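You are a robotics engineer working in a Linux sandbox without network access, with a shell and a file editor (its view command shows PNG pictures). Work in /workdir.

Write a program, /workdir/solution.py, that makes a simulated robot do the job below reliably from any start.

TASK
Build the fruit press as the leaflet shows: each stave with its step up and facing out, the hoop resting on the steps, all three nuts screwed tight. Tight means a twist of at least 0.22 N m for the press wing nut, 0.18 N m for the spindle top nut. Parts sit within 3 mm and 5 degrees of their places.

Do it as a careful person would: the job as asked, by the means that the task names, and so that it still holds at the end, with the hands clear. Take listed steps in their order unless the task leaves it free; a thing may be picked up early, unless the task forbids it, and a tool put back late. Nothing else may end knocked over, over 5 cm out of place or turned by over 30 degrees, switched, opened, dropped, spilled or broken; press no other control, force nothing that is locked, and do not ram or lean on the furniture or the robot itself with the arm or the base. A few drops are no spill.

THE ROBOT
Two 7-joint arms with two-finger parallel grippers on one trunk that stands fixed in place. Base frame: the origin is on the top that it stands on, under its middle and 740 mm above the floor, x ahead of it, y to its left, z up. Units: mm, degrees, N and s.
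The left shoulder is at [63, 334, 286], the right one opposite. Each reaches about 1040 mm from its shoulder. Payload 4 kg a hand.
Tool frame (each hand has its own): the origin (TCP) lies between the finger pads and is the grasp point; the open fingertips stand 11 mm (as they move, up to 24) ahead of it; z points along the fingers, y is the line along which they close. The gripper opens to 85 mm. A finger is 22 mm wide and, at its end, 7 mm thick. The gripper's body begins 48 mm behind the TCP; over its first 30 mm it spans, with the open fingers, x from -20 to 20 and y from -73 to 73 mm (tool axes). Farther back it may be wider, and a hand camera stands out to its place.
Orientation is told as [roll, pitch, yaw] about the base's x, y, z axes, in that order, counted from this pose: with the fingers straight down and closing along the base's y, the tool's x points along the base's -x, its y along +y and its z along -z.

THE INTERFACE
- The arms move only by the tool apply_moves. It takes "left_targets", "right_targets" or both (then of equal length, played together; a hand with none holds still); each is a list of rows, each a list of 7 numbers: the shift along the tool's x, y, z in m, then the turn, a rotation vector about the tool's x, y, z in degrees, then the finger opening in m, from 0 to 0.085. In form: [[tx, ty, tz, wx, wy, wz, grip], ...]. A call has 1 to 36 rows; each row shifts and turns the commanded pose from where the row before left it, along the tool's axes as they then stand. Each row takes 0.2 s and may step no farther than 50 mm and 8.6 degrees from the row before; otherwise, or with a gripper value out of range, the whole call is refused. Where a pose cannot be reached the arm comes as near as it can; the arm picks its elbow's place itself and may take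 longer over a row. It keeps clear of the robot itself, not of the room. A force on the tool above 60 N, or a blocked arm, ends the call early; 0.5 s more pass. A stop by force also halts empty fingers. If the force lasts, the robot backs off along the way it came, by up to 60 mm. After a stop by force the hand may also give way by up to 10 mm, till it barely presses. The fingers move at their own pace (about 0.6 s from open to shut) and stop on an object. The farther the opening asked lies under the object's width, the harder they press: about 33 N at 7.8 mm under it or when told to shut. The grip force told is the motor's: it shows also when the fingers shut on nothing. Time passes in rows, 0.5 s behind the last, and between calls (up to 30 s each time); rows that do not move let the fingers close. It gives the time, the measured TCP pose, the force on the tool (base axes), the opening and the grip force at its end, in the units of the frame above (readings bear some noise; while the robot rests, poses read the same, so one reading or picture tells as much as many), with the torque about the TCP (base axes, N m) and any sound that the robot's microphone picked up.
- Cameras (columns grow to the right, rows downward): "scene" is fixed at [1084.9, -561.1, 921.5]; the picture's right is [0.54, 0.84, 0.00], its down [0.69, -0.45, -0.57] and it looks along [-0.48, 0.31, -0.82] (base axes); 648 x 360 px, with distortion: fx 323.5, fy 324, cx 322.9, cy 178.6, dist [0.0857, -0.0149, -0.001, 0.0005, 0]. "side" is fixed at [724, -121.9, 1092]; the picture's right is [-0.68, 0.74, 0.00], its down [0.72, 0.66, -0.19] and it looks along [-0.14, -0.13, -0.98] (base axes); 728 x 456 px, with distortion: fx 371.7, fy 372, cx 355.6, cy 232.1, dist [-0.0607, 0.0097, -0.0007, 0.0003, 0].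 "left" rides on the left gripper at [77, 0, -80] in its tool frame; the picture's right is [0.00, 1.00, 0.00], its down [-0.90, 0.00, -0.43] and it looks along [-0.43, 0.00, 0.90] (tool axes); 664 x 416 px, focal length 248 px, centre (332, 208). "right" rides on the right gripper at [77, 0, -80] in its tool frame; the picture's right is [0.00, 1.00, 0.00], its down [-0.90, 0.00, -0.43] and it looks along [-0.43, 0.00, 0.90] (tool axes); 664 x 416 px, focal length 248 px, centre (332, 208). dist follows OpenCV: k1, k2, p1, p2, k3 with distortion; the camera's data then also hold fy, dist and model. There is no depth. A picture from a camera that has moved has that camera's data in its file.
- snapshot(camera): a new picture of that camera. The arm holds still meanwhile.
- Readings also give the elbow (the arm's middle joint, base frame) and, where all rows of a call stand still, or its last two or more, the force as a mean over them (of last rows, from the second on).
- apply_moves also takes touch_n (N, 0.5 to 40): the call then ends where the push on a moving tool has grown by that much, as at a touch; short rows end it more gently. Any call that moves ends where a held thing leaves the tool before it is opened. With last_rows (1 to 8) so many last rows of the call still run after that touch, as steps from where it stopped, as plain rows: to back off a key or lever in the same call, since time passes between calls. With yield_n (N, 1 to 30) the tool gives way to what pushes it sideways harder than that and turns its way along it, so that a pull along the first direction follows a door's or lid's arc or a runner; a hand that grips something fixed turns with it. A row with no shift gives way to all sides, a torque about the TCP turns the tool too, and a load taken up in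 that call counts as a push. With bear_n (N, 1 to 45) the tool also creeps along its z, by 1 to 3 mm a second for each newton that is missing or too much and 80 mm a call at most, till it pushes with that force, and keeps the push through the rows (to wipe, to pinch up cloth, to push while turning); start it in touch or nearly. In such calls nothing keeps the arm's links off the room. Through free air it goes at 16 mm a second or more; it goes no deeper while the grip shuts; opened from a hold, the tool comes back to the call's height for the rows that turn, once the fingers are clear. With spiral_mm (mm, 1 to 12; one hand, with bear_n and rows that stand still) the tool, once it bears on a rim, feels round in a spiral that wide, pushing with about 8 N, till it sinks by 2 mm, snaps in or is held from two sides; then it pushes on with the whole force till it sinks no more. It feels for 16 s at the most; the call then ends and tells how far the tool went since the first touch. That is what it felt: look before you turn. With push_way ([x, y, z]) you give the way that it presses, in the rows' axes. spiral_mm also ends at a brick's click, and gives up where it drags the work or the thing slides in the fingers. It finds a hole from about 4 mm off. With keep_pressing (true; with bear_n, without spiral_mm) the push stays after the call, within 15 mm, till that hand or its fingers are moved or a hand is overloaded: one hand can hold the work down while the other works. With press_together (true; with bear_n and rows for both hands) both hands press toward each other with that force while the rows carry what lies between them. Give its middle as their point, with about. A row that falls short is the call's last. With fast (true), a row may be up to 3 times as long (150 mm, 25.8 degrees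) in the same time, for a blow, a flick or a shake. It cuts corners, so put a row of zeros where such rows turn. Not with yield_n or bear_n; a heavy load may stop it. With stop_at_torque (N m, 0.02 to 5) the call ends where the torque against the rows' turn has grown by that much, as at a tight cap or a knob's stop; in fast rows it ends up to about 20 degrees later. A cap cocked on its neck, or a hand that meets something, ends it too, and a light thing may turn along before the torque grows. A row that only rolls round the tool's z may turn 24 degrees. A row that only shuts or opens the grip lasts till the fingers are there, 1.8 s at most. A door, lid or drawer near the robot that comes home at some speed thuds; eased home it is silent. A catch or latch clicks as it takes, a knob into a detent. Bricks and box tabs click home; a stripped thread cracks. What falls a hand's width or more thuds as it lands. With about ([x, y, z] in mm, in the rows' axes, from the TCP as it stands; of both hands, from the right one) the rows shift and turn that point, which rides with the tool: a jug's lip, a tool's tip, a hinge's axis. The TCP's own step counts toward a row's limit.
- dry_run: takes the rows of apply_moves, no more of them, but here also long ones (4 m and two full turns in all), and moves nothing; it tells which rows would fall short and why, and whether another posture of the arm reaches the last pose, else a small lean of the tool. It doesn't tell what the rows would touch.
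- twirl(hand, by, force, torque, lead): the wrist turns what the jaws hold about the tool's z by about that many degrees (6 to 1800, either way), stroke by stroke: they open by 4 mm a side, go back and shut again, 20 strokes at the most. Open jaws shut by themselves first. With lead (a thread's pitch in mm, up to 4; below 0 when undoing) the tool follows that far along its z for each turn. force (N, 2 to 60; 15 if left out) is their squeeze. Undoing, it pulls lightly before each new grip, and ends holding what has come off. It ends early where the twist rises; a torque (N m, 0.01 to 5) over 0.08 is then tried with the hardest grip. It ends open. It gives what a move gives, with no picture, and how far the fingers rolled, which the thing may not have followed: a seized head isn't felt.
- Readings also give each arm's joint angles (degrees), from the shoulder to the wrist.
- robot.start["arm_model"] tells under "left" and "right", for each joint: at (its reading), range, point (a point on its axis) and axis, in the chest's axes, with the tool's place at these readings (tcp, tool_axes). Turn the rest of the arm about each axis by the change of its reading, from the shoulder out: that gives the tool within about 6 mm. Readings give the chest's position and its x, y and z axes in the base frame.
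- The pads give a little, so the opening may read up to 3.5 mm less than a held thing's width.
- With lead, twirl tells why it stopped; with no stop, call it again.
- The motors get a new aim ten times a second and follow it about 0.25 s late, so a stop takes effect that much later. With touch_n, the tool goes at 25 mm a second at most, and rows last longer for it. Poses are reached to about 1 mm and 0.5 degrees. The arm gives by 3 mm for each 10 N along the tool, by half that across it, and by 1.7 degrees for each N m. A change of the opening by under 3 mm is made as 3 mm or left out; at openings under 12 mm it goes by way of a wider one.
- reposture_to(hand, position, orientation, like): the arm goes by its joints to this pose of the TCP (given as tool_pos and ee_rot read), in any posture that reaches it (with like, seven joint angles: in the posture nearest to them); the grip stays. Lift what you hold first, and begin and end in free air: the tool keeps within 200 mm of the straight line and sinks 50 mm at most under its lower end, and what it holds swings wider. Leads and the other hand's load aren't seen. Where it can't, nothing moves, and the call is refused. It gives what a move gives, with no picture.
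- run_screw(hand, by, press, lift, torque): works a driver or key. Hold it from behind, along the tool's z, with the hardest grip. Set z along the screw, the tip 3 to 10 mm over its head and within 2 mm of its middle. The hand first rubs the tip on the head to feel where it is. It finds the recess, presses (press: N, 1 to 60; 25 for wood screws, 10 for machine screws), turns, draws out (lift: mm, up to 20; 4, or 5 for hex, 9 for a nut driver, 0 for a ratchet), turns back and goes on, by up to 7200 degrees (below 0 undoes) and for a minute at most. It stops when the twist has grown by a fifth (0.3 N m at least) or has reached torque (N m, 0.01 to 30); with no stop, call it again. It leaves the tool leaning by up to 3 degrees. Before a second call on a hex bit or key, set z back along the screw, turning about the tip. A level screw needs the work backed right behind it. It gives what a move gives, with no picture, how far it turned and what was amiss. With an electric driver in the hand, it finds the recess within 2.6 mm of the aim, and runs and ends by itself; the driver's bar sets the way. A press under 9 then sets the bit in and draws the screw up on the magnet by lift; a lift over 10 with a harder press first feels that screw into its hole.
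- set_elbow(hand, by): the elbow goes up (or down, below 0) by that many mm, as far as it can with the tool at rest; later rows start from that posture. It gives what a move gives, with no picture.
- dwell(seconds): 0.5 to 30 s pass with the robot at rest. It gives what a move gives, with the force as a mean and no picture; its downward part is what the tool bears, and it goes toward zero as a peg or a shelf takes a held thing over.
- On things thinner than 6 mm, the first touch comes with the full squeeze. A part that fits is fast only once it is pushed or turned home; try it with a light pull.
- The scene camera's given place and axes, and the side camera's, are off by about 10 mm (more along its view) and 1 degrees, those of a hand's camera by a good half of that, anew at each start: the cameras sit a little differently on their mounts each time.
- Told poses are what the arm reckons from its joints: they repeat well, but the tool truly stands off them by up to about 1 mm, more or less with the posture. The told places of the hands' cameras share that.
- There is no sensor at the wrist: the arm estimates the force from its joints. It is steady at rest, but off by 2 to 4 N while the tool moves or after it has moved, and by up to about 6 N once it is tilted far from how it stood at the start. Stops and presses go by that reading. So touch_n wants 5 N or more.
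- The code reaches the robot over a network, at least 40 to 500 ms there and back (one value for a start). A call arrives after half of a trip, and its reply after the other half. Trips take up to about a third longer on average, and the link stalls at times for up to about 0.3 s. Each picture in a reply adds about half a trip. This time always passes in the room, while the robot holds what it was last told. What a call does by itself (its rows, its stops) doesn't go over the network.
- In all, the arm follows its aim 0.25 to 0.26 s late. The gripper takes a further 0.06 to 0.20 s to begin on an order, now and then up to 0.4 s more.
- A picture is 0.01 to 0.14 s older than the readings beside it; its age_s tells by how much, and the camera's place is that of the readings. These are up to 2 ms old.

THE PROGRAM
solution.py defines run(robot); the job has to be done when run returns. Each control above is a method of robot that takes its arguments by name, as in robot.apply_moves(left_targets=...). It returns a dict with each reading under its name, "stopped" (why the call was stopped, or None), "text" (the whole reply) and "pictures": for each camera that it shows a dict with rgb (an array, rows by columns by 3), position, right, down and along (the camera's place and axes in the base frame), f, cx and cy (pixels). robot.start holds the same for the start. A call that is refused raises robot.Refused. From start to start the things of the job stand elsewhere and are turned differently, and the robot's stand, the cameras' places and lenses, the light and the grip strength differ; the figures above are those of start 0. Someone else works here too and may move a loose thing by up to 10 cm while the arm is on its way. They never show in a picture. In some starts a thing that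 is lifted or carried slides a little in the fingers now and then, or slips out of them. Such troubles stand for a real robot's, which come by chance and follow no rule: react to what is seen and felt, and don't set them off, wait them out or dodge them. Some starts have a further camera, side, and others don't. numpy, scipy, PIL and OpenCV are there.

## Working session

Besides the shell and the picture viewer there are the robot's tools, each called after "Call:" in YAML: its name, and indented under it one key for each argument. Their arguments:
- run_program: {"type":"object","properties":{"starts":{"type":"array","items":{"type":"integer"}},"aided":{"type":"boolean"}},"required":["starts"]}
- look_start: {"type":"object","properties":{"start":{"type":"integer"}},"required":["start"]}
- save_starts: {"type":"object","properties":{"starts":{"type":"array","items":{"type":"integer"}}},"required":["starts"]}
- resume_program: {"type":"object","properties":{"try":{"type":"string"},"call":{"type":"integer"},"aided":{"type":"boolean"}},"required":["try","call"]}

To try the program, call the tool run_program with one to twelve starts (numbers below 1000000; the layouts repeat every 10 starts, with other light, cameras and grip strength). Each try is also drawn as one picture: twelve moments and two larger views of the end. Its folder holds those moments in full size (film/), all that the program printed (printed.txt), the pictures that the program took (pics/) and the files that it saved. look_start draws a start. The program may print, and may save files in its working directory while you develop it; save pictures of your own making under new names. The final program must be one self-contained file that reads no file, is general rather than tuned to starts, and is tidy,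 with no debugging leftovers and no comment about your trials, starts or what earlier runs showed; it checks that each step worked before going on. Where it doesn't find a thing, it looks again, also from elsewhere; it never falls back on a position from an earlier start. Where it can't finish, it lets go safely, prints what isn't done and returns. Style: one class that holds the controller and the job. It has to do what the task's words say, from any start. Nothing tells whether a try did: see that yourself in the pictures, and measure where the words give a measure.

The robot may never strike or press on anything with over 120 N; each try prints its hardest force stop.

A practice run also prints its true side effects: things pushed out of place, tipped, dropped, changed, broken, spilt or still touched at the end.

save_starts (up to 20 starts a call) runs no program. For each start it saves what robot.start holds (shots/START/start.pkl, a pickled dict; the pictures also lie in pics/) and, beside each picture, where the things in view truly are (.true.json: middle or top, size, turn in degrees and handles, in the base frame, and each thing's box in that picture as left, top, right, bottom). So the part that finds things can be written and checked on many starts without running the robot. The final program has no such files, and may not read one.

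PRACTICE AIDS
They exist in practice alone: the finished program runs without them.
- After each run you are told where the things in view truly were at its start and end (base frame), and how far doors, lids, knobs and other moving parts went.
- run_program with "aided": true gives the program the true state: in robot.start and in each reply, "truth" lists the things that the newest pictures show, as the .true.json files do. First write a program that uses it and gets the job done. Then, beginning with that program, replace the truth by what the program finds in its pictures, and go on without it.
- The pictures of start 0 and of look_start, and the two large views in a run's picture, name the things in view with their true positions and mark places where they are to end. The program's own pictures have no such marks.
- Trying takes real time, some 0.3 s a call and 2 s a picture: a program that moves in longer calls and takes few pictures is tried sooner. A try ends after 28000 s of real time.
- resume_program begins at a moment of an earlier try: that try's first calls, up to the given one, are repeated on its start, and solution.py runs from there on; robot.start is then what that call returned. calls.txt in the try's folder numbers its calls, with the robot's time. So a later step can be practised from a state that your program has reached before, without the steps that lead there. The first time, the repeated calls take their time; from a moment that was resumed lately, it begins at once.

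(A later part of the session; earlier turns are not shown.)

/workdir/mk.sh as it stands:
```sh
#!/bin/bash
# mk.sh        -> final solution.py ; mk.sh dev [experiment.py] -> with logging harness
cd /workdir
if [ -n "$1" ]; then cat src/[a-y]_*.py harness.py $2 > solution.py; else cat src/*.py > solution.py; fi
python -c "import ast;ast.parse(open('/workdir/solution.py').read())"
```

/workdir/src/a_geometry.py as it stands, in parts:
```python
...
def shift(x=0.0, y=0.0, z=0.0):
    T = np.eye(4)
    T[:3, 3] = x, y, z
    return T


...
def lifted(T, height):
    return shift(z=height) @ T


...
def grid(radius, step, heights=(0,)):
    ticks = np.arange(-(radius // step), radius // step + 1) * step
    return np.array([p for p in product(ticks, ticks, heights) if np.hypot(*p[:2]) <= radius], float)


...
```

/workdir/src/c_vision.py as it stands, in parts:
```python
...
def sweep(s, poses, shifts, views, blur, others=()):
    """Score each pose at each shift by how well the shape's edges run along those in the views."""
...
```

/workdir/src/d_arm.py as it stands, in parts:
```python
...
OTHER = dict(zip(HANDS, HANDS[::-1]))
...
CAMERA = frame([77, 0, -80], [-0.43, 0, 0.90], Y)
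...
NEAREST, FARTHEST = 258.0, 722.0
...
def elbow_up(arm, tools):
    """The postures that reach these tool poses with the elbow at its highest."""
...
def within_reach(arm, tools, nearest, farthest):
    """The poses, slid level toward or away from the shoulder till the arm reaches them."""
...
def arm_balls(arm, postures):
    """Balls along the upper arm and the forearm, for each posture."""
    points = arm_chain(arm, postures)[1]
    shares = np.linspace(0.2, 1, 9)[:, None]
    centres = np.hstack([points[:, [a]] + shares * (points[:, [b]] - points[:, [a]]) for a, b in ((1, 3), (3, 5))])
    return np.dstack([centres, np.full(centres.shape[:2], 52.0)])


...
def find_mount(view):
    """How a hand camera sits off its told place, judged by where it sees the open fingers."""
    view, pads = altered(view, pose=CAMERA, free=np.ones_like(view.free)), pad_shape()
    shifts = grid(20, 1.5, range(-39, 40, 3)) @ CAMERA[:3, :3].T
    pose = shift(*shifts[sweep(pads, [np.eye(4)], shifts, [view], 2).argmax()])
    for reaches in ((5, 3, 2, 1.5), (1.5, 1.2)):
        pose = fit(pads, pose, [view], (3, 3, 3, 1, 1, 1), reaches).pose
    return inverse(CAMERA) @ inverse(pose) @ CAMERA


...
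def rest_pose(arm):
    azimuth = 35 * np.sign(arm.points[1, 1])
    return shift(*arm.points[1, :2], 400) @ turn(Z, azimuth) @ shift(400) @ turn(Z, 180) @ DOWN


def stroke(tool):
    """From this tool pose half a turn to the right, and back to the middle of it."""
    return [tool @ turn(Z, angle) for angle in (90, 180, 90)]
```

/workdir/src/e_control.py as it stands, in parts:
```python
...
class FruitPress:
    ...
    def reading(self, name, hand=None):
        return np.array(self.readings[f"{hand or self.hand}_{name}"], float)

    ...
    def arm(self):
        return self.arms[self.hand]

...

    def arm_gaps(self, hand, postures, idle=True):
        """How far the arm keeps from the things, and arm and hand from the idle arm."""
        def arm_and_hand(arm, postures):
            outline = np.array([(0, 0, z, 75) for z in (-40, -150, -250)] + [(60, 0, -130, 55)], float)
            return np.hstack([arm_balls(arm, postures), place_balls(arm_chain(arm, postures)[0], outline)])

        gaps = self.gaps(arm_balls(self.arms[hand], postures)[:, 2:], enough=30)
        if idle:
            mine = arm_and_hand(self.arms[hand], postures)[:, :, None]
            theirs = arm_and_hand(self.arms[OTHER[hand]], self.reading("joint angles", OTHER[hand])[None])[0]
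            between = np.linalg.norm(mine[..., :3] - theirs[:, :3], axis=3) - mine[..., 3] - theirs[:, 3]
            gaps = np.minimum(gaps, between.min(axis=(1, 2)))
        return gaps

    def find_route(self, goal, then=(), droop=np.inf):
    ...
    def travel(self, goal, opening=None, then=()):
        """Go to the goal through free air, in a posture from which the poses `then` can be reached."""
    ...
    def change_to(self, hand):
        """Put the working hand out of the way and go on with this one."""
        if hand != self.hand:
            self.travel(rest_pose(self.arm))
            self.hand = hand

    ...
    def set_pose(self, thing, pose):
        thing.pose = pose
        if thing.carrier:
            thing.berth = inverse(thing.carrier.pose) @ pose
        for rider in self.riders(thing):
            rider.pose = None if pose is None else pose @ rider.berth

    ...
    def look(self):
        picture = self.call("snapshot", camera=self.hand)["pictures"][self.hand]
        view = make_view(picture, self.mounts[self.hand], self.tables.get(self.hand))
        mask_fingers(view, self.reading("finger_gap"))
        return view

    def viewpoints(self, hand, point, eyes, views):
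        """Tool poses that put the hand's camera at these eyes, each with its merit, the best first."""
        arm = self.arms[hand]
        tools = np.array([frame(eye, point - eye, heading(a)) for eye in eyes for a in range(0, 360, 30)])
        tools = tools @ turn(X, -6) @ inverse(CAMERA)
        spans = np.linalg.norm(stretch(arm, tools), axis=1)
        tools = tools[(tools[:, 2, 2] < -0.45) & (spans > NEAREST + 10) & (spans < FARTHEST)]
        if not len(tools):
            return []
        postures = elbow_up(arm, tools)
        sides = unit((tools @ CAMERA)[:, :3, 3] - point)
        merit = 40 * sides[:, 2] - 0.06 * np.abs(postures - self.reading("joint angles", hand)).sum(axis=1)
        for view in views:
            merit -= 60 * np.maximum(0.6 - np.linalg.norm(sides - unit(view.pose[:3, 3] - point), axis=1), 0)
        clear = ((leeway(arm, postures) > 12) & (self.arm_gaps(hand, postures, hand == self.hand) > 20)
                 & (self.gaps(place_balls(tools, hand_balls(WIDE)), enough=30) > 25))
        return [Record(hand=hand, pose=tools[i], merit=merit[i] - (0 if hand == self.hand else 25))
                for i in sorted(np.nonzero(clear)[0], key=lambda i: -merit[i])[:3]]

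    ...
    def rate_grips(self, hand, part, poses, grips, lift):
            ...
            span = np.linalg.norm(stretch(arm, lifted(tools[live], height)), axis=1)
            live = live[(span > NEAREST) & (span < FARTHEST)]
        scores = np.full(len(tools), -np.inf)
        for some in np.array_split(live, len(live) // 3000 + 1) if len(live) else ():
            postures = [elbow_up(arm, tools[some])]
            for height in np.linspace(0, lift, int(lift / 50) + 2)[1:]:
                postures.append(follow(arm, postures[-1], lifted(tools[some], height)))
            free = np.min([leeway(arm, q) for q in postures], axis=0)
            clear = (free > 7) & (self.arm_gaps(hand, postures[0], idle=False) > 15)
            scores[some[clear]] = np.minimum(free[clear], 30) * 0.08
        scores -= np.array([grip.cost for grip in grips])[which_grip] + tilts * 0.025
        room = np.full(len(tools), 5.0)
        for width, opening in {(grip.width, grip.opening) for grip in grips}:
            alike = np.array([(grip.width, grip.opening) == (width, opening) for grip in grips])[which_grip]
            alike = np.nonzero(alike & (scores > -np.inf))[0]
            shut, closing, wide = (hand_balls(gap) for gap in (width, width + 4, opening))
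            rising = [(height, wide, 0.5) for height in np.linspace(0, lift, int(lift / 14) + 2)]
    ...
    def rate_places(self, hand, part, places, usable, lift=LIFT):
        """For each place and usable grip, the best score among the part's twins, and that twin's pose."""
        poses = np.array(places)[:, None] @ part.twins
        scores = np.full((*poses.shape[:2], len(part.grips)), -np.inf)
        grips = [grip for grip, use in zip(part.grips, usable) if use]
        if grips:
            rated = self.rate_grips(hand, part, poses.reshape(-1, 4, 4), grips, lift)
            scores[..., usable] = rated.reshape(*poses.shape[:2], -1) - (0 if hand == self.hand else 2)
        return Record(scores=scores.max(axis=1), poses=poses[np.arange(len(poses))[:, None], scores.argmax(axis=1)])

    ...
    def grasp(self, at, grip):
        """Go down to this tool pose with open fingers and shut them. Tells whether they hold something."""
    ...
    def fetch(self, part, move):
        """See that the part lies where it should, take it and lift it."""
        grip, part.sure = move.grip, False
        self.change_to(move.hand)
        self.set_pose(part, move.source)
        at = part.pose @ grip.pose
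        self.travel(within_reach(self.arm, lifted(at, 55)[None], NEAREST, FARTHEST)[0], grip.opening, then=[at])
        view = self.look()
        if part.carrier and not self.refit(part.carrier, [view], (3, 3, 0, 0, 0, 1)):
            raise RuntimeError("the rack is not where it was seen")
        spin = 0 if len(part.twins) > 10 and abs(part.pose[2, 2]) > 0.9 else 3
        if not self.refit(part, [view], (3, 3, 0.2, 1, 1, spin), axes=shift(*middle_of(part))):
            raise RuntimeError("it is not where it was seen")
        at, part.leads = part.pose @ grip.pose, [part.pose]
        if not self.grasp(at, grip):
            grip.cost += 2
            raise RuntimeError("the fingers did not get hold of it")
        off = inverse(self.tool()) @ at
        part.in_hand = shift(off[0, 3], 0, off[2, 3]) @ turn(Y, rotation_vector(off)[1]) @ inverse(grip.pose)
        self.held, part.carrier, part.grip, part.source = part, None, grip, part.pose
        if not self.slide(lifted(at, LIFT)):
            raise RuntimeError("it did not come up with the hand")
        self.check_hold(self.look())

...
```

```bash
cd /workdir && sed -n 1,150p /tmp/f2.txt | cut -c1-220
```

```text
#1 t1.5 r first_survey.travel 4 at [ 452.4 -600.9  399.3] [-0.   0.1  0.1] F [0. 0. 0.] Tz 0.0 gap 85.0 0.0 J [ -22   23   22   61   -8   97 -139]
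#2 t2.4 l first_survey.travel 1 at [437.6 -56.8 400.4] [-0.  -0.1  0.1] F [0. 0. 0.] Tz 0.0 gap 85.0 0.0 J [ 47  34   4  42  -2 104 136]
#3 t3.3 l overview.travel 1 at [437.6 -56.8 400.4] [-0.  -0.1  0.1] F [0. 0. 0.] Tz 0.0 gap 85.0 0.0 J [ 47  34   4  42  -2 104 136]
#4 t9.0 l overview.travel 25 at [301.5 -67.3 384.9] [   0.    25.6 -164.9] F [0. 0. 0.] Tz 0.0 gap 85.0 0.0 J [106  22  47  77   9  82 -78]
#5 snap v000
#6 t13.7 l overview.travel 20 at [354.2 -25.2 384.9] [-0.1 25.5 45.1] F [0. 0. 0.] Tz 0.0 gap 85.0 0.0 J [ 45  22  18  72 -31  95 106]
#7 snap v001
#8 t18.8 l change_to.travel 22 at [386.6 564.5 400.1] [   0.1    0.  -144.9] F [0. 0. 0.] Tz 0.0 gap 85.0 0.0 J [  9  18  64  77 -16  95  18]
#9 t19.7 r overview.travel 1 at [ 452.4 -600.9  399.3] [-0.   0.1  0.1] F [0. 0. 0.] Tz 0.0 gap 85.0 0.0 J [ -22   23   22   61   -8   97 -139]
#10 t24.6 r overview.travel 21 at [302.3  66.8 385.3] [ -0.1  25.4 164.9] F [0. 0. 0.] Tz 0.0 gap 85.0 0.0 J [  49   23  -41   74   40   94 -103]
#11 snap v002
#12 t29.7 r overview.travel 22 at [355.   24.7 385.2] [ -0.   25.7 -45. ] F [0. 0. 0.] Tz 0.0 gap 85.0 0.0 J [  4  29 -53  70  -2  88  83]
#13 snap v003
#14 t33.4 r overview.travel 15 at [571.  -97.7 379. ] [  -0.2   45.5 -155.2] F [0. 0. 0.] Tz 0.0 gap 85.0 0.0 J [  3   7 -23 103   7  25  -5]
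#15 snap v004
#16 t35.9 r overview.travel 9 at [ 479.7 -406.9  384.2] [  -0.1   25.6 -105.1] F [0. 0. 0.] Tz 0.0 gap 85.0 0.0 J [-44  19 -23  77 -18  89  98]
#17 snap v005
#18 t38.2 r overview.travel 8 at [ 379.  -219.6  397.4] [  -0.1   10.5 -160.1] F [0. 0. 0.] Tz 0.0 gap 85.0 0.0 J [-22  -5 -36  94  -4  79   6]
#19 snap v006
#20 t41.5 r overview.travel 13 at [ 499.6 -341.1  384.3] [  0.1  25.4 105. ] F [0. 0. 0.] Tz 0.0 gap 85.0 0.0 J [  -5   18  -30   79   34   90 -100]
#21 snap v007
==== ring: call 21, t41.5, real 4 s, cpu 3 s, 304 MB
#22 t45.4 r peek.travel 16 at [ 766.2 -139.1  164.3] [-23.1  17.9 112.4] F [0. 0. 0.] Tz 0.0 gap 85.0 0.0 J [  10   52  -27   64   50   52 -114]
#23 snap v008
#24 t47.9 r peek.travel 9 at [766.  -97.5 155.3] [  21.4   29.7 -172.9] F [0. 0. 0.] Tz 0.0 gap 85.0 0.0 J [ 20  59 -29  55  64  66 -57]
#25 snap v009
EXAMINED ring True [840.7, -149.0, 5.4] rpy [0.0, 0.0, -2.5]
PLAN ring right final True score -3.2 w22 grip [-17.3, 49.0, 32.2] rpy [0.0, -18.0, -153.0] tilt 18->18 to [565.2, -189.5, 30.0] rpy [0.0, 0.0, -5.2] 3.0s
#26 t48.8 r set_fingers.set_fingers 1 at [766.  -97.5 155.3] [  21.4   29.7 -172.9] F [0. 0. 0.] Tz 0.0 gap 40.0 0.0 J [ 20  59 -29  55  64  66 -57]
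#27 t53.7 r fetch.travel 21 at [ 855.3 -198.8   91.9] [  0.1 -17.9  24.4] F [0. 0. 0.] Tz 0.0 gap 40.0 0.0 J [   3   74  -28   22   23   69 -168]
#28 snap v010
#29 t55.2 r grasp.grasp 4 10 at [ 855.4 -198.6   36.9] [  0.1 -17.9  24.4] F [0. 0. 0.] Tz 0.0 gap 40.0 0.0 J [   2   77  -28   26   24   62 -168]
#30 t56.1 r set_fingers.set_fingers 1 at [ 855.4 -198.6   36.9] [  0.1 -17.9  24.4] F [0. 0. 0.] Tz 0.0 gap 22.0 33.0 J [   2   77  -28   26   24   62 -168]
#31 t57.2 r advance.fetch 2 at [ 855.5 -198.7   66.9] [  0.1 -17.9  24.4] F [0. 0. 0.] Tz 0.0 gap 22.0 33.0 J [   3   75  -28   24   23   66 -168]
#32 snap v011
#33 t63.7 r fit_in.travel 29 at [ 552.8 -139.   251.4] [  -0.1  -18.  -158.2] F [0. 0. 0.] Tz 0.0 gap 22.0 33.0 J [  5  55 -50  46  33 109 -18]
#34 snap v012
#35 t64.8 r advance.fit_in 2 at [ 552.8 -139.   242.4] [  -0.1  -18.  -158.2] F [0. 0. 0.] Tz 0.0 gap 22.0 33.0 J [  5  55 -50  47  33 108 -18]
#36 snap v013
#37 t65.7 r lower.lower 1 at [ 552.8 -139.   237.4] [  -0.1  -18.  -158.2] F [0. 0. 0.] Tz 0.0 gap 22.0 33.0 J [  5  55 -50  48  33 107 -19]
#38 t68.2 r lower.lower 9 12 at [ 552.5 -138.7   59.4] [  -0.1  -18.  -158.2] F [0. 0. 0.] Tz 0.0 gap 22.0 33.0 J [  2  66 -47  62  38  85 -23]
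LOWERED ring True calls 2 [-0.4, 0.3, -2.2] [0.1, 0.1, -0.0]
#39 t69.1 r set_fingers.set_fingers 1 at [ 552.5 -138.7   59.4] [  -0.1  -18.  -158.2] F [0. 0. 0.] Tz 0.0 gap 40.0 0.0 J [  2  66 -47  62  38  85 -23]
#40 t70.4 r let_go.rise 3 at [ 552.6 -138.8  114.4] [  -0.1  -18.  -158.2] F [0. 0. 0.] Tz 0.0 gap 40.0 0.0 J [  3  62 -48  60  36  91 -22]
#41 snap v014
   off seat ring [0. 0. 0.]
   off seat ring [0. 0. 0.]
==== stave: call 41, t70.4, real 18 s, cpu 17 s, 304 MB
PLAN stave right final True score 2.6 w12 grip [1.0, 0.0, 82.3] rpy [0.0, -24.0, 180.0] tilt 24->24 to [614.0, -178.4, 30.0] rpy [0.0, 0.0, 102.8] 1.0s
#42 t71.3 r set_fingers.set_fingers 1 at [ 552.6 -138.8  114.4] [  -0.1  -18.  -158.2] F [0. 0. 0.] Tz 0.0 gap 24.0 0.0 J [  3  62 -48  60  36  91 -22]
#43 t72.2 r fetch.travel 1 at [ 552.6 -138.9  149.9] [  -0.1  -18.  -158.2] F [0. 0. 0.] Tz 0.0 gap 24.0 0.0 J [  3  60 -49  57  35  95 -21]
#44 t76.7 r fetch.travel 19 at [ 212.6 -241.1  145.6] [  -0.1  -24.1 -178. ] F [0. 0. 0.] Tz 0.0 gap 24.0 0.0 J [-25  28 -58 128  13  58 -41]
#45 snap v015
#46 t78.2 r grasp.grasp 4 10 at [ 212.5 -241.    90.6] [  -0.1  -24.1 -178. ] F [0. 0. 0.] Tz 0.0 gap 24.0 0.0 J [-18  36 -50 132  21  47 -47]
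#47 t79.1 r set_fingers.set_fingers 1 at [ 212.5 -241.    90.6] [  -0.1  -24.1 -178. ] F [0. 0. 0.] Tz 0.0 gap 12.0 33.0 J [-18  36 -50 132  21  47 -47]
#48 t80.2 r advance.fetch 2 at [ 212.5 -241.1  120.6] [  -0.1  -24.1 -178. ] F [0. 0. 0.] Tz 0.0 gap 12.0 33.0 J [-22  32 -54 130  16  53 -43]
#49 snap v016
#50 t81.1 r fit_in.travel 1 at [ 212.6 -241.1  150.4] [  -0.1  -24.1 -178. ] F [0. 0. 0.] Tz 0.0 gap 12.0 33.0 J [-26  27 -58 128  12  59 -40]
#51 t82.4 r fit_in.travel 3 at [ 212.7 -241.3  250.4] [  -0.1  -24.1 -178. ] F [0. 0. 0.] Tz 0.0 gap 12.0 33.0 J [-41  13 -69 118   2  79 -28]
#52 t86.1 r fit_in.travel 15 at [ 613.8 -177.7  222.4] [ -0.1 -24.  -77.2] F [0. 0. 0.] Tz 0.0 gap 12.0 33.0 J [  4  57 -63  60  66 103  49]
#53 snap v017
#54 t88.0 r advance.fit_in 6 at [ 613.6 -177.6  137.4] [ -0.1 -24.  -77.2] F [0. 0. 0.] Tz 0.0 gap 12.0 33.0 J [  3  63 -61  68  69  95  43]
#55 snap v018
#56 t88.9 r lower.lower 1 at [ 613.6 -177.6  132.4] [ -0.1 -24.  -77.2] F [0. 0. 0.] Tz 0.0 gap 12.0 33.0 J [  3  63 -61  68  69  94  42]
#57 t90.0 r lower.lower 2 12 at [ 613.6 -177.6  110.4] [ -0.1 -24.  -77.2] F [0. 0. 0.] Tz 0.0 gap 12.0 33.0 J [  3  65 -60  69  70  93  41]
LOWERED stave True calls 2 [-0.4, 0.3, -2.2] [0.1, 0.1, -0.0]
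#58 t90.9 r set_fingers.set_fingers 1 at [ 613.6 -177.6  110.4] [ -0.1 -24.  -77.2] F [0. 0. 0.] Tz 0.0 gap 24.0 0.0 J [  3  65 -60  69  70  93  41]
#59 t92.2 r let_go.rise 3 at [ 613.7 -177.6  165.4] [ -0.1 -24.  -77.2] F [0. 0. 0.] Tz 0.0 gap 24.0 0.0 J [  3  61 -62  66  68  97  45]
#60 snap v019
   off seat stave [0. 0. 0.]
   off seat stave [0. 0. 0.]
==== stave: call 60, t92.2, real 23 s, cpu 22 s, 304 MB
PLAN stave right final True score 2.8 w12 grip [0.3, 0.0, 82.5] rpy [0.0, 8.0, 0.0] tilt 8->8 to [569.7, -139.7, 30.0] rpy [0.0, 0.0, 174.8] 1.5s
#61 t93.1 r fetch.travel 1 at [ 613.7 -177.6  165.4] [ -0.1 -24.  -77.2] F [0. 0. 0.] Tz 0.0 gap 24.0 0.0 J [  3  61 -62  66  68  97  45]
#62 t94.4 r fetch.travel 3 at [ 613.8 -177.8  249.8] [ -0.1 -24.  -77.2] F [0. 0. 0.] Tz 0.0 gap 24.0 0.0 J [  5  55 -63  57  66 105  52]
#63 t94.4 r travel.swing_to at [ 209.7 -171.6  180. ] [-0.  8.  2.] F [0. 0. 0.] Tz 0.0 gap 24.0 0.0 J [ 41   3   2 131  -6  52 147]
#64 t95.3 r fetch.travel 1 at [ 209.7 -171.6  145.5] [0. 8. 2.] F [0. 0. 0.] Tz 0.0 gap 24.0 0.0 J [ 41   8   2 135  -7  44 148]
#65 snap v020
#66 t96.8 r grasp.grasp 4 10 at [ 209.7 -171.6   90.5] [0. 8. 2.] F [0. 0. 0.] Tz 0.0 gap 24.0 0.0 J [ 40  18   1 139 -10  30 152]
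#67 t97.7 r set_fingers.set_fingers 1 at [ 209.7 -171.6   90.5] [0. 8. 2.] F [0. 0. 0.] Tz 0.0 gap 12.0 33.0 J [ 40  18   1 139 -10  30 152]
#68 t98.8 r advance.fetch 2 at [ 209.7 -171.6  120.5] [0. 8. 2.] F [0. 0. 0.] Tz 0.0 gap 12.0 33.0 J [ 41  12   2 137  -9  38 150]
#69 snap v021
#70 t105.9 r fit_in.travel 32 at [ 569.4 -139.7  222.5] [ -0.    8.  174.8] F [0. 0. 0.] Tz 0.0 gap 12.0 33.0 J [ 39  32  27  82 -12  62 -17]
#71 snap v022
#72 t107.8 r advance.fit_in 6 at [ 569.4 -139.7  137.5] [ -0.    8.  174.8] F [0. 0. 0.] Tz 0.0 gap 12.0 33.0 J [ 38  37  24  90 -15  49 -14]
#73 snap v023
#74 t108.7 r lower.lower 1 at [ 569.4 -139.7  132.5] [ -0.    8.  174.8] F [0. 0. 0.] Tz 0.0 gap 12.0 33.0 J [ 37  38  24  90 -15  48 -14]
#75 t109.8 r lower.lower 2 12 at [ 569.4 -139.7  110.5] [ -0.    8.  174.8] F [0. 0. 0.] Tz 0.0 gap 12.0 33.0 J [ 37  40  24  91 -16  45 -14]
LOWERED stave True calls 2 [-0.0, -0.0, -2.0] [0.0, -0.0, 0.0]
#76 t110.7 r set_fingers.set_fingers 1 at [ 569.4 -139.7  110.5] [  0.    8.  174.8] F [0. 0. 0.] Tz 0.0 gap 24.0 0.0 J [ 37  40  24  91 -16  45 -14]
#77 t112.0 r let_go.rise 3 at [ 569.4 -139.7  165.5] [ -0.    8.  174.8] F [0. 0. 0.] Tz 0.0 gap 24.0 0.0 J [ 38  35  25  88 -14  53 -15]
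#78 snap v024
   off seat stave [0. 0. 0.]
   off seat stave [0. 0. 0.]
==== stave: call 78, t112.0, real 27 s, cpu 25 s, 304 MB
PLAN stave left final True score -0.9 w12 grip [-0.3, 0.0, 82.5] rpy [0.0, 8.0, 180.0] tilt 8->8 to [519.2, -169.8, 30.0] rpy [0.0, 0.0, -113.2] 1.1s
#79 t115.3 r change_to.travel 13 at [ 387.9 -564.9  400. ] [ -0.   0. 145.] F [0. 0. 0.] Tz 0.0 gap 24.0 0.0 J [ -1  14  47  77 -11  93  12]
#80 t116.2 l set_fingers.set_fingers 1 at [386.6 564.5 400.1] [   0.1    0.  -144.9] F [0. 0. 0.] Tz 0.0 gap 24.0 0.0 J [  9  18  64  77 -16  95  18]
#81 t116.2 l travel.swing_to at [ 154.4 -191.8  420. ] [   0.    8. -178.] F [0. 0. 0.] Tz 0.0 gap 24.0 0.0 J [ 84  32   0  43   8 105 -84]
#82 t116.2 l travel.swing_to at [ 154.4 -191.8  420. ] [   0.    8. -178.] F [0. 0. 0.] Tz 0.0 gap 24.0 0.0 J [ 84  32   0  43   8 105 -84]
#83 t116.2 l travel.swing_to at [ 154.4 -191.8  420. ] [   0.    8. -178.] F [0. 0. 0.] Tz 0.0 gap 24.0 0.0 J [ 84  32   0  43   8 105 -84]
#84 t116.2 l travel.swing_to at [ 154.4 -191.8  420. ] [   0.    8. -178.] F [0. 0. 0.] Tz 0.0 gap 24.0 0.0 J [ 84  32   0  43   8 105 -84]
Setback with the stave: found no clear way for the hand.
#85 t117.1 l overview.travel 1 at [ 154.4 -191.8  420. ] [   0.    8. -178.] F [0. 0. 0.] Tz 0.0 gap 24.0 0.0 J [ 84  32   0  43   8 105 -84]
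#86 t118.8 l overview.travel 5 at [301.4 -66.9 384.6] [   0.    25.5 -165. ] F [0. 0. 0.] Tz 0.0 gap 24.0 0.0 J [ 80  18   7  76  23  86 -90]
#87 t119.7 l set_fingers.set_fingers 1 at [301.4 -66.9 384.6] [   0.    25.5 -165. ] F [0. 0. 0.] Tz 0.0 gap 85.0 0.0 J [ 80  18   7  76  23  86 -90]
#88 snap v025
#89 t124.4 l overview.travel 20 at [354.2 -25.  384.6] [-0.  25.5 45. ] F [0. 0. 0.] Tz 0.0 gap 85.0 0.0 J [ 24  22 -16  71 -19  91  97]
#90 snap v026
#91 t128.1 l overview.travel 15 at [570.3  97.3 379. ] [ -0.   45.5 155. ] F [0. 0. 0.] Tz 0.0 gap 85.0 0.0 J [ 30   6   6 104  -4  24   4]
#92 snap v027
#93 t130.6 l overview.travel 9 at [479.2 406.6 384.6] [ -0.   25.5 105. ] F [0. 0. 0.] Tz 0.0 gap 85.0 0.0 J [-16  17  18  78 -29  94 108]
#94 snap v028
#95 t132.9 l overview.travel 8 at [378.4 219.4 397.3] [ -0.   10.5 160. ] F [0. 0. 0.] Tz 0.0 gap 85.0 0.0 J [16 -5 -2 95  0 79  2]
#96 snap v029
#97 t136.2 l overview.travel 13 at [499.1 340.7 384.6] [   0.    25.5 -105. ] F [0. 0. 0.] Tz 0.0 gap 85.0 0.0 J [ 20  15   5  80  24  85 -92]
#98 snap v030
#99 t140.5 l peek.travel 18 at [ 154.1 -221.7  181.5] [  10.2   -0.1 -176.4] F [0. 0. 0.] Tz 0.0 gap 85.0 0.0 J [ 64  36 -25  85  18  53 -97]
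#100 snap v031
#101 t143.8 l peek.travel 13 at [ 143.7 -197.6  173.7] [-8.5 19.3 87.2] F [0. 0. 0.] Tz 0.0 gap 85.0 0.0 J [ 56  33 -42 103  47  40 -32]
#102 snap v032
EXAMINED stave True [159.8, -243.4, 8.0] rpy [0.0, 0.0, 2.0]
PLAN stave left final True score 3.1 w12 grip [-0.3, 0.0, 82.5] rpy [0.0, 8.0, 180.0] tilt 8->8 to [519.2, -169.8, 30.0] rpy [0.0, 0.0, -113.2] 1.1s
#103 t144.7 l set_fingers.set_fingers 1 at [ 143.7 -197.6  173.7] [-8.5 19.3 87.2] F [0. 0. 0.] Tz 0.0 gap 24.0 0.0 J [ 56  33 -42 103  47  40 -32]
#104 t144.7 l travel.swing_to at [ 154.4 -191.8  420. ] [   0.    8. -178.] F [0. 0. 0.] Tz 0.0 gap 24.0 0.0 J [ 84  32   0  43   8 105 -84]
#105 t144.7 l travel.swing_to at [ 154.4 -191.8  420. ] [   0.    8. -178.] F [0. 0. 0.] Tz 0.0 gap 24.0 0.0 J [ 84  32   0  43   8 105 -84]
#106 t144.7 l travel.swing_to at [ 154.4 -191.8  420. ] [   0.    8. -178.] F [0. 0. 0.] Tz 0.0 gap 24.0 0.0 J [ 84  32   0  43   8 105 -84]
#107 t144.7 l travel.swing_to at [ 154.4 -191.8  420. ] [   0.    8. -178.] F [0. 0. 0.] Tz 0.0 gap 24.0 0.0 J [ 84  32   0  43   8 105 -84]
Setback with the stave: found no clear way for the hand.
#108 t145.6 l overview.travel 1 at [ 154.4 -191.8  420. ] [   0.    8. -178.] F [0. 0. 0.] Tz 0.0 gap 24.0 0.0 J [ 84  32   0  43   8 105 -84]
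#109 t147.3 l overview.travel 5 at [301.4 -66.9 384.6] [   0.    25.5 -165. ] F [0. 0. 0.] Tz 0.0 gap 24.0 0.0 J [ 80  18   7  76  23  86 -90]
#110 t148.2 l set_fingers.set_fingers 1 at [301.4 -66.9 384.6] [   0.    25.5 -165. ] F [0. 0. 0.] Tz 0.0 gap 85.0 0.0 J [ 80  18   7  76  23  86 -90]
#111 snap v033
#112 t152.9 l overview.travel 20 at [354.2 -25.  384.6] [-0.  25.5 45. ] F [0. 0. 0.] Tz 0.0 gap 85.0 0.0 J [ 24  22 -16  71 -19  91  97]
#113 snap v034
#114 t156.6 l overview.travel 15 at [570.3  97.3 379. ] [ -0.   45.5 155. ] F [0. 0. 0.] Tz 0.0 gap 85.0 0.0 J [ 30   6   6 104  -4  24   4]
#115 snap v035
#116 t159.1 l overview.travel 9 at [479.2 406.6 384.6] [ -0.   25.5 105. ] F [0. 0. 0.] Tz 0.0 gap 85.0 0.0 J [-16  17  18  78 -29  94 108]
#117 snap v036
#118 t161.4 l overview.travel 8 at [378.4 219.4 397.3] [ -0.   10.5 160. ] F [0. 0. 0.] Tz 0.0 gap 85.0 0.0 J [16 -5 -2 95  0 79  2]
#119 snap v037
#120 t164.7 l overview.travel 13 at [499.1 340.7 384.6] [   0.    25.5 -105. ] F [0. 0. 0.] Tz 0.0 gap 85.0 0.0 J [ 20  15   5  80  24  85 -92]
#121 snap v038
#122 t165.6 l overview.travel 1 at [499.1 340.7 400. ] [   0.    25.5 -105. ] F [0. 0. 0.] Tz 0.0 gap 85.0 0.0 J [ 20  15   5  78  24  88 -91]
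#123 t166.5 l overview.travel 1 at [499.1 340.7 400. ] [   0.    25.5 -105. ] F [0. 0. 0.] Tz 0.0 gap 85.0 0.0 J [ 20  15   5  78  24  88 -91]
#124 t167.4 l overview.travel 1 at [499.1 340.7 400. ] [   0.    25.5 -105. ] F [0. 0. 0.] Tz 0.0 gap 85.0 0.0 J [ 20  15   5  78  24  88 -91]
#125 t168.3 l overview.travel 1 at [499.1 340.7 400. ] [   0.    25.5 -105. ] F [0. 0. 0.] Tz 0.0 gap 85.0 0.0 J [ 20  15   5  78  24  88 -91]
#126 t169.2 l overview.travel 1 at [499.1 340.7 420. ] [   0.    25.5 -105. ] F [0. 0. 0.] Tz 0.0 gap 85.0 0.0 J [ 20  15   5  74  24  91 -89]
Leaving out a picture: found no clear way for the hand.
#127 t175.9 l overview.travel 30 at [251.  -88.9 384.6] [-0.  25.5 30. ] F [0. 0. 0.] Tz 0.0 gap 85.0 0.0 J [ 20  29 -51  70  -4  88  84]
```

View /workdir/start0/pics/000_scene.png

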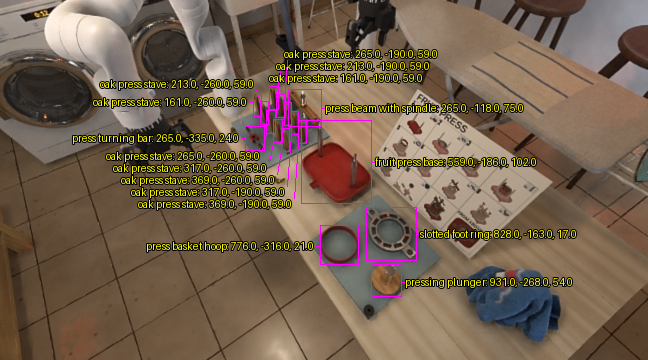

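```bash
cd /workdir && export OMP_NUM_THREADS=1 && python - <<'E'
import re
p='src/d_arm.py'; s=open(p).read()
s=s.replace("""    shifts = grid(20, 1.5, range(-39, 40, 3)) @ CAMERA[:3, :3].T
    pose = shift(*shifts[sweep(pads, [np.eye(4)], shifts, [view], 2).argmax()])
""","""    depths = [shift(*depth * CAMERA[:3, 2]) for depth in range(-39, 40, 3)]
    shifts = grid(20, 1.5) @ CAMERA[:3, :3].T
    depth, across = divmod(sweep(pads, depths, shifts, [view], 2).argmax(), len(shifts))
    pose = shift(*shifts[across]) @ depths[depth]
""")
open(p,'w').write(s)
p='src/e_control.py'; s=open(p).read()
s=s.replace('''    def arm_gaps(self, hand, postures, idle=True):
        """How far the arm keeps from the things, and arm and hand from the idle arm."""
''','''    def arm_gaps(self, hand, postures):
        """How far the arm keeps from the things, and arm and hand from the other arm, once that is idle."""
''')
s=s.replace('''        gaps = self.gaps(arm_balls(self.arms[hand], postures)[:, 2:], enough=30)
        if idle:
            mine = arm_and_hand(self.arms[hand], postures)[:, :, None]
            theirs = arm_and_hand(self.arms[OTHER[hand]], self.reading("joint angles", OTHER[hand])[None])[0]
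            between = np.linalg.norm(mine[..., :3] - theirs[:, :3], axis=3) - mine[..., 3] - theirs[:, 3]
            gaps = np.minimum(gaps, between.min(axis=(1, 2)))
        return gaps
''','''        other = self.arms[OTHER[hand]]
        idle = self.reading("joint angles", OTHER[hand])[None] if hand == self.hand else rest_posture(other)
        mine = arm_and_hand(self.arms[hand], postures)
        between = [np.linalg.norm(mine[..., :3] - ball[:3], axis=2) - mine[..., 3] - ball[3]
                   for ball in arm_and_hand(other, idle)[0]]
        return np.minimum(self.gaps(mine[:, 2:18], enough=30), np.min(between, axis=(0, 2)))
''')
s=s.replace("self.arm_gaps(hand, postures, hand == self.hand) > 20","self.arm_gaps(hand, postures) > 20")
s=s.replace("self.arm_gaps(hand, postures[0], idle=False) > 15","self.arm_gaps(hand, postures[0]) > 20")
s=s.replace("(0 if hand == self.hand else 2)","(0 if hand == self.hand else 2.5)")
s=s.replace('''        grip, part.sure = move.grip, False
        self.change_to(move.hand)
        self.set_pose(part, move.source)
        at = part.pose @ grip.pose
        self.travel(within_reach(self.arm, lifted(at, 55)[None], NEAREST, FARTHEST)[0], grip.opening, then=[at])
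        view = self.look()
''','''        grip, at = move.grip, move.source @ move.grip.pose
        grip.cost += 2
        self.change_to(move.hand)
        self.set_pose(part, move.source)
        self.travel(within_reach(self.arm, lifted(at, 55)[None], NEAREST, FARTHEST)[0], grip.opening, then=[at])
        view, part.sure = self.look(), False
''')
s=s.replace('''        if not self.grasp(at, grip):
            grip.cost += 2
            raise RuntimeError("the fingers did not get hold of it")
        off =''','''        if not self.grasp(at, grip):
            raise RuntimeError("the fingers did not get hold of it")
        off =''')
open(p,'w').write(s)
p='src/d_arm.py'; s=open(p).read()
s=s.replace('''def stroke(tool):''','''def rest_posture(arm):
    return elbow_up(arm, rest_pose(arm)[None])


def stroke(tool):''')
open(p,'w').write(s)
E
./mk.sh dev && python /tmp/mem.py && (timeout 500 python fake.py 2 > /tmp/f2.txt 2>&1 &  timeout 500 python fake.py 9 > /tmp/f9.txt 2>&1; wait); grep -n -E "PLAN|Setback|Leaving|====|Look|Error|!!|Giving|The " /tmp/f2.txt /tmp/f9.txt | cut -c1-190
```

```text
0 12 4532
np 27 12692
cv 42 16824
S 91 43684
pkl 94 46992
view 107 58536
mount 125 58748
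init 129 65304
/tmp/f2.txt:22:==== ring: call 21, t41.5, real 3 s, cpu 3 s, 154 MB
/tmp/f2.txt:28:PLAN ring right final True score -3.2 w22 grip [-17.3, 49.0, 32.2] rpy [0.0, -18.0, -153.0] tilt 18->18 to [565.2, -189.5, 30.0] rpy [0.0, 0.0, -5.2] 3.3s
/tmp/f2.txt:48:==== stave: call 41, t70.4, real 18 s, cpu 16 s, 159 MB
/tmp/f2.txt:49:PLAN stave right final True score 0.3 w12 grip [5.6, 0.0, 88.9] rpy [0.0, -32.0, 180.0] tilt 32->32 to [614.0, -178.4, 30.0] rpy [0.0, 0.0, 102.8] 1.0s
/tmp/f2.txt:71:==== stave: call 59, t91.1, real 21 s, cpu 19 s, 159 MB
/tmp/f2.txt:72:PLAN stave right final True score 1.7 w12 grip [0.7, 0.0, 82.4] rpy [0.0, -16.0, 180.0] tilt 16->16 to [569.7, -139.7, 30.0] rpy [0.0, 0.0, 174.8] 1.3s
/tmp/f2.txt:92:==== stave: call 75, t112.0, real 24 s, cpu 22 s, 159 MB
/tmp/f2.txt:93:PLAN stave left final True score -1.1 w12 grip [-0.7, 0.0, 82.4] rpy [0.0, -16.0, 0.0] tilt 16->16 to [519.2, -169.8, 30.0] rpy [0.0, 0.0, -113.2] 1.2s
/tmp/f2.txt:105:Setback with the stave: found no clear way for the hand.
/tmp/f2.txt:118:PLAN stave left final True score 3.9 w12 grip [-0.7, 0.0, 82.4] rpy [0.0, 16.0, 180.0] tilt 16->16 to [519.2, -169.8, 30.0] rpy [0.0, 0.0, -113.2] 1.3s
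/tmp/f2.txt:130:Setback with the stave: found no clear way for the hand.
/tmp/f2.txt:143:PLAN stave left final True score 3.1 w12 grip [-0.3, 0.0, 82.5] rpy [0.0, -8.0, 0.0] tilt 8->8 to [519.2, -169.8, 30.0] rpy [0.0, 0.0, -113.2] 1.2s
/tmp/f2.txt:153:Setback with the stave: found no clear way for the hand.
/tmp/f2.txt:166:PLAN stave left final True score 3.1 w12 grip [-0.3, 0.0, 82.5] rpy [0.0, 8.0, 180.0] tilt 8->8 to [519.2, -169.8, 30.0] rpy [0.0, 0.0, -113.2] 1.3s
/tmp/f2.txt:178:Setback with the stave: found no clear way for the hand.
/tmp/f2.txt:191:PLAN stave left final True score 2.7 w12 grip [-4.5, 0.0, 81.3] rpy [0.0, 16.0, 180.0] tilt 16->16 to [519.2, -169.8, 30.0] rpy [0.0, 0.0, -113.2] 1.5s
/tmp/f2.txt:200:Setback with the stave: found no clear way for the hand.
/tmp/f2.txt:213:PLAN stave left final True score 2.7 w12 grip [-4.5, 0.0, 81.3] rpy [0.0, -16.0, 0.0] tilt 16->16 to [519.2, -169.8, 30.0] rpy [0.0, 0.0, -113.2] 1.2s
/tmp/f2.txt:222:Setback with the stave: found no clear way for the hand.
/tmp/f2.txt:236:PLAN stave left final True score 2.7 w12 grip [-4.3, 0.0, 81.9] rpy [0.0, -8.0, 0.0] tilt 8->8 to [519.2, -169.8, 30.0] rpy [0.0, 0.0, -113.2] 1.1s
/tmp/f2.txt:245:Setback with the stave: found no clear way for the hand.
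/tmp/f2.txt:258:PLAN stave left final True score 2.7 w12 grip [-4.3, 0.0, 81.9] rpy [0.0, 8.0, 180.0] tilt 8->8 to [519.2, -169.8, 30.0] rpy [0.0, 0.0, -113.2] 1.3s
/tmp/f2.txt:270:Setback with the stave: found no clear way for the hand.
/tmp/f2.txt:283:PLAN stave left final True score 2.1 w12 grip [-2.9, 0.0, 90.1] rpy [0.0, -16.0, 0.0] tilt 16->16 to [519.2, -169.8, 30.0] rpy [0.0, 0.0, -113.2] 1.1s
/tmp/f2.txt:292:Setback with the stave: found no clear way for the hand.
/tmp/f2.txt:306:PLAN stave left final True score 2.1 w12 grip [-2.9, 0.0, 90.1] rpy [0.0, 16.0, 180.0] tilt 16->16 to [519.2, -169.8, 30.0] rpy [0.0, 0.0, -113.2] 1.2s
/tmp/f2.txt:316:Setback with the stave: found no clear way for the hand.
/tmp/f2.txt:329:PLAN stave left final True score 1.6 w12 grip [-1.5, 0.0, 90.4] rpy [0.0, -8.0, 0.0] tilt 8->8 to [519.2, -169.8, 30.0] rpy [0.0, 0.0, -113.2] 1.2s
/tmp/f2.txt:339:Setback with the stave: found no clear way for the hand.
/tmp/f2.txt:352:PLAN stave left final True score 1.6 w12 grip [-1.5, 0.0, 90.4] rpy [0.0, 8.0, 180.0] tilt 8->8 to [519.2, -169.8, 30.0] rpy [0.0, 0.0, -113.2] 1.1s
/tmp/f2.txt:364:Setback with the stave: found no clear way for the hand.
/tmp/f2.txt:371:Giving up: the stave would not go in.
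/tmp/f9.txt:22:==== ring: call 21, t42.5, real 3 s, cpu 3 s, 154 MB
/tmp/f9.txt:28:PLAN ring left final True score -2.8 w22 grip [39.6, 33.1, 30.9] rpy [-0.0, -10.0, -54.0] tilt 10->10 to [367.0, 130.0, 30.0] rpy [0.0, 0.0, -136.0] 7.7s
/tmp/f9.txt:49:==== stave: call 42, t73.7, real 22 s, cpu 20 s, 156 MB
/tmp/f9.txt:50:PLAN stave left final True score 2.4 w12 grip [0.3, 0.0, 82.5] rpy [0.0, 8.0, 0.0] tilt 8->8 to [390.5, 174.1, 30.0] rpy [0.0, 0.0, 152.0] 0.9s
/tmp/f9.txt:70:==== stave: call 58, t94.0, real 24 s, cpu 21 s, 156 MB
/tmp/f9.txt:71:PLAN stave left final True score 4.1 w12 grip [0.0, 0.0, 82.5] rpy [0.0, 0.0, 180.0] tilt 0->0 to [332.3, 166.0, 30.0] rpy [0.0, 0.0, -136.0] 1.9s
/tmp/f9.txt:90:==== stave: call 73, t114.0, real 26 s, cpu 23 s, 156 MB
/tmp/f9.txt:91:PLAN stave left final True score 2.4 w12 grip [-0.3, 0.0, 82.5] rpy [0.0, 8.0, 180.0] tilt 8->8 to [322.1, 108.1, 30.0] rpy [0.0, 0.0, -64.0] 1.0s
/tmp/f9.txt:110:==== stave: call 88, t135.2, real 28 s, cpu 25 s, 156 MB
/tmp/f9.txt:111:PLAN stave left final True score 2.2 w12 grip [0.0, 0.0, 90.5] rpy [0.0, 0.0, 180.0] tilt 0->0 to [360.0, 179.5, 30.0] rpy [0.0, 0.0, -172.0] 0.8s
/tmp/f9.txt:130:==== stave: call 103, t157.4, real 29 s, cpu 26 s, 156 MB
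/tmp/f9.txt:131:PLAN stave left final True score 2.1 w12 grip [0.0, 0.0, 90.5] rpy [0.0, 0.0, 0.0] tilt 0->0 to [317.8, 138.7, 30.0] rpy [0.0, 0.0, -100.0] 0.7s
/tmp/f9.txt:150:==== stave: call 118, t178.4, real 30 s, cpu 27 s, 156 MB
/tmp/f9.txt:151:PLAN stave left final True score 3.0 w12 grip [4.3, 0.0, 81.9] rpy [0.0, -8.0, 180.0] tilt 8->8 to [343.5, 85.9, 30.0] rpy [0.0, 0.0, -28.0] 0.8s
/tmp/f9.txt:170:==== stave: call 133, t196.2, real 32 s, cpu 28 s, 156 MB
/tmp/f9.txt:171:PLAN stave left final True score 4.7 w12 grip [0.0, 0.0, 82.5] rpy [0.0, 0.0, 180.0] tilt 0->0 to [401.7, 94.0, 30.0] rpy [0.0, 0.0, 44.0] 2.0s
/tmp/f9.txt:190:==== stave: call 148, t213.2, real 34 s, cpu 30 s, 156 MB
/tmp/f9.txt:191:PLAN stave left final True score 3.1 w12 grip [-4.3, 0.0, 81.9] rpy [0.0, -8.0, 0.0] tilt 8->8 to [411.9, 151.9, 30.0] rpy [0.0, 0.0, 116.0] 0.9s
/tmp/f9.txt:210:==== stave: call 163, t233.4, real 36 s, cpu 32 s, 156 MB
/tmp/f9.txt:211:PLAN stave left final True score 2.6 w12 grip [0.0, 0.0, 90.5] rpy [0.0, 0.0, 180.0] tilt 0->0 to [374.0, 80.5, 30.0] rpy [0.0, 0.0, 8.0] 0.7s
/tmp/f9.txt:230:==== stave: call 178, t250.6, real 37 s, cpu 33 s, 156 MB
/tmp/f9.txt:231:PLAN stave left final True score 2.6 w12 grip [0.0, 0.0, 90.5] rpy [0.0, 0.0, 0.0] tilt 0->0 to [416.2, 121.3, 30.0] rpy [0.0, 0.0, 80.0] 0.8s
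/tmp/f9.txt:250:==== hoop: call 193, t267.6, real 38 s, cpu 34 s, 156 MB
/tmp/f9.txt:257:PLAN hoop left final True score 1.3 w4 grip [53.5, 0.0, 43.4] rpy [0.0, 0.0, -90.0] tilt 0->0 to [367.0, 130.0, 118.0] rpy [0.0, 0.0, 164.0] 4.4s
/tmp/f9.txt:277:==== plunger: call 214, t293.6, real 44 s, cpu 39 s, 156 MB
/tmp/f9.txt:284:PLAN plunger left final True score 1.7 w26 grip [0.0, 0.0, 97.0] rpy [0.0, 0.0, 180.0] tilt 3->0 to [367.0, 130.0, 30.0] rpy [0.0, 0.0, -116.0] 1.8s
/tmp/f9.txt:304:==== beam: call 235, t318.6, real 47 s, cpu 42 s, 156 MB
/tmp/f9.txt:305:PLAN beam left final True score 4.7 w10 grip [0.0, 0.0, 86.0] rpy [0.0, 0.0, -90.0] tilt 0->0 to [367.0, 130.0, 170.0] rpy [0.0, 0.0, -136.0] 0.3s
/tmp/f9.txt:325:==== wing nut: call 251, t339.9, real 48 s, cpu 43 s, 156 MB
/tmp/f9.txt:332:PLAN wing nut left final False score -9.2 w42 grip [0.0, -19.6, 19.0] rpy [0.0, 80.0, -90.0] tilt 13->62 to [467.0, -30.0, 2.7] rpy [-18.0, 0.0, -30.0] 8.8s
/tmp/f9.txt:351:PLAN wing nut left final True score 4.3 w42 grip [0.0, 0.0, 28.9] rpy [0.0, 0.0, -90.0] tilt 18->0 to [308.0, 73.0, 186.0] rpy [0.0, 0.0, -136.0] 3.4s
/tmp/f9.txt:406:==== wing nut: call 324, t502.4, real 65 s, cpu 59 s, 183 MB
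/tmp/f9.txt:412:PLAN wing nut left final True score 4.7 w42 grip [0.0, 0.0, 28.9] rpy [0.0, 0.0, -90.0] tilt 0->0 to [426.0, 187.0, 186.0] rpy [0.0, 0.0, -136.0] 3.0s
/tmp/f9.txt:467:==== bar: call 379, t647.2, real 71 s, cpu 64 s, 183 MB
/tmp/f9.txt:473:PLAN bar right final False score -18.0 w27.6 grip [0.0, 17.5, 28.7] rpy [0.0, -30.0, -90.0] tilt 33->30 to [467.0, -30.0, 0.0] rpy [0.0, 0.0, 0.0] 1.0s
/tmp/f9.txt:493:PLAN bar right final True score 2.9 w27.6 grip [0.0, 0.0, 25.9] rpy [0.0, 0.0, 0.0] tilt 0->0 to [367.0, 130.0, 230.5] rpy [0.0, 0.0, -136.0] 0.5s
/tmp/f9.txt:514:==== top nut: call 418, t706.5, real 76 s, cpu 68 s, 183 MB
/tmp/f9.txt:521:PLAN top nut left final False score -42.5 w27 grip [-18.5, 0.0, 10.5] rpy [-180.0, 90.0, 0.0] tilt 11->10 to [467.0, -30.0, 13.4] rpy [90.0, 80.0, 60.0] 6.2s
/tmp/f9.txt:541:PLAN top nut left final False score -37.5 w27 grip [18.5, 0.0, 10.5] rpy [-0.0, 90.0, 0.0] tilt 10->10 to [467.0, -30.0, 13.4] rpy [90.0, -80.0, 0.0] 10.5s
/tmp/f9.txt:560:PLAN top nut left final False score -37.5 w27 grip [-18.5, 0.0, 10.5] rpy [0.0, -90.0, 0.0] tilt 10->10 to [467.0, -30.0, 13.4] rpy [90.0, 80.0, 120.0] 11.3s
/tmp/f9.txt:580:PLAN top nut left final False score -37.5 w27 grip [18.5, 0.0, 10.5] rpy [180.0, -90.0, 0.0] tilt 10->10 to [467.0, -30.0, 13.4] rpy [90.0, -80.0, 0.0] 11.6s
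/tmp/f9.txt:599:PLAN top nut left final False score -38.5 w27 grip [-20.5, 0.0, 10.5] rpy [0.0, -90.0, 0.0] tilt 10->10 to [467.0, -30.0, 13.4] rpy [-90.0, 80.0, -180.0] 12.0s
/tmp/f9.txt:618:PLAN top nut left final False score -38.5 w27 grip [-20.5, 0.0, 10.5] rpy [-180.0, 90.0, 0.0] tilt 10->10 to [467.0, -30.0, 13.4] rpy [-90.0, 80.0, -180.0] 11.6s
/tmp/f9.txt:637:PLAN top nut left final False score -38.5 w27 grip [20.5, 0.0, 10.5] rpy [-0.0, 90.0, 0.0] tilt 10->10 to [467.0, -30.0, 13.4] rpy [90.0, -80.0, 0.0] 11.3s
/tmp/f9.txt:656:PLAN top nut left final False score -38.5 w27 grip [20.5, 0.0, 10.5] rpy [180.0, -90.0, 0.0] tilt 10->10 to [467.0, -30.0, 13.4] rpy [90.0, -80.0, 0.0] 11.2s
/tmp/f9.txt:676:PLAN top nut left final False score -38.7 w27 grip [-18.5, 0.0, 6.5] rpy [-180.0, 90.0, 0.0] tilt 10->10 to [467.0, -30.0, 13.4] rpy [90.0, 80.0, 60.0] 11.6s
/tmp/f9.txt:695:PLAN top nut left final False score -38.7 w27 grip [-18.5, 0.0, 14.5] rpy [-180.0, 90.0, 0.0] tilt 10->10 to [467.0, -30.0, 13.4] rpy [90.0, 80.0, 60.0] 10.0s
/tmp/f9.txt:714:PLAN top nut left final False score -38.7 w27 grip [18.5, 0.0, 6.5] rpy [-0.0, 90.0, 0.0] tilt 10->10 to [467.0, -30.0, 13.4] rpy [90.0, -80.0, 0.0] 10.2s
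/tmp/f9.txt:733:PLAN top nut left final False score -38.7 w27 grip [-18.5, 0.0, 14.5] rpy [0.0, -90.0, 0.0] tilt 10->10 to [467.0, -30.0, 13.4] rpy [90.0, 80.0, 120.0] 11.8s
/tmp/f9.txt:747:Giving up: the top nut would not go in.
```

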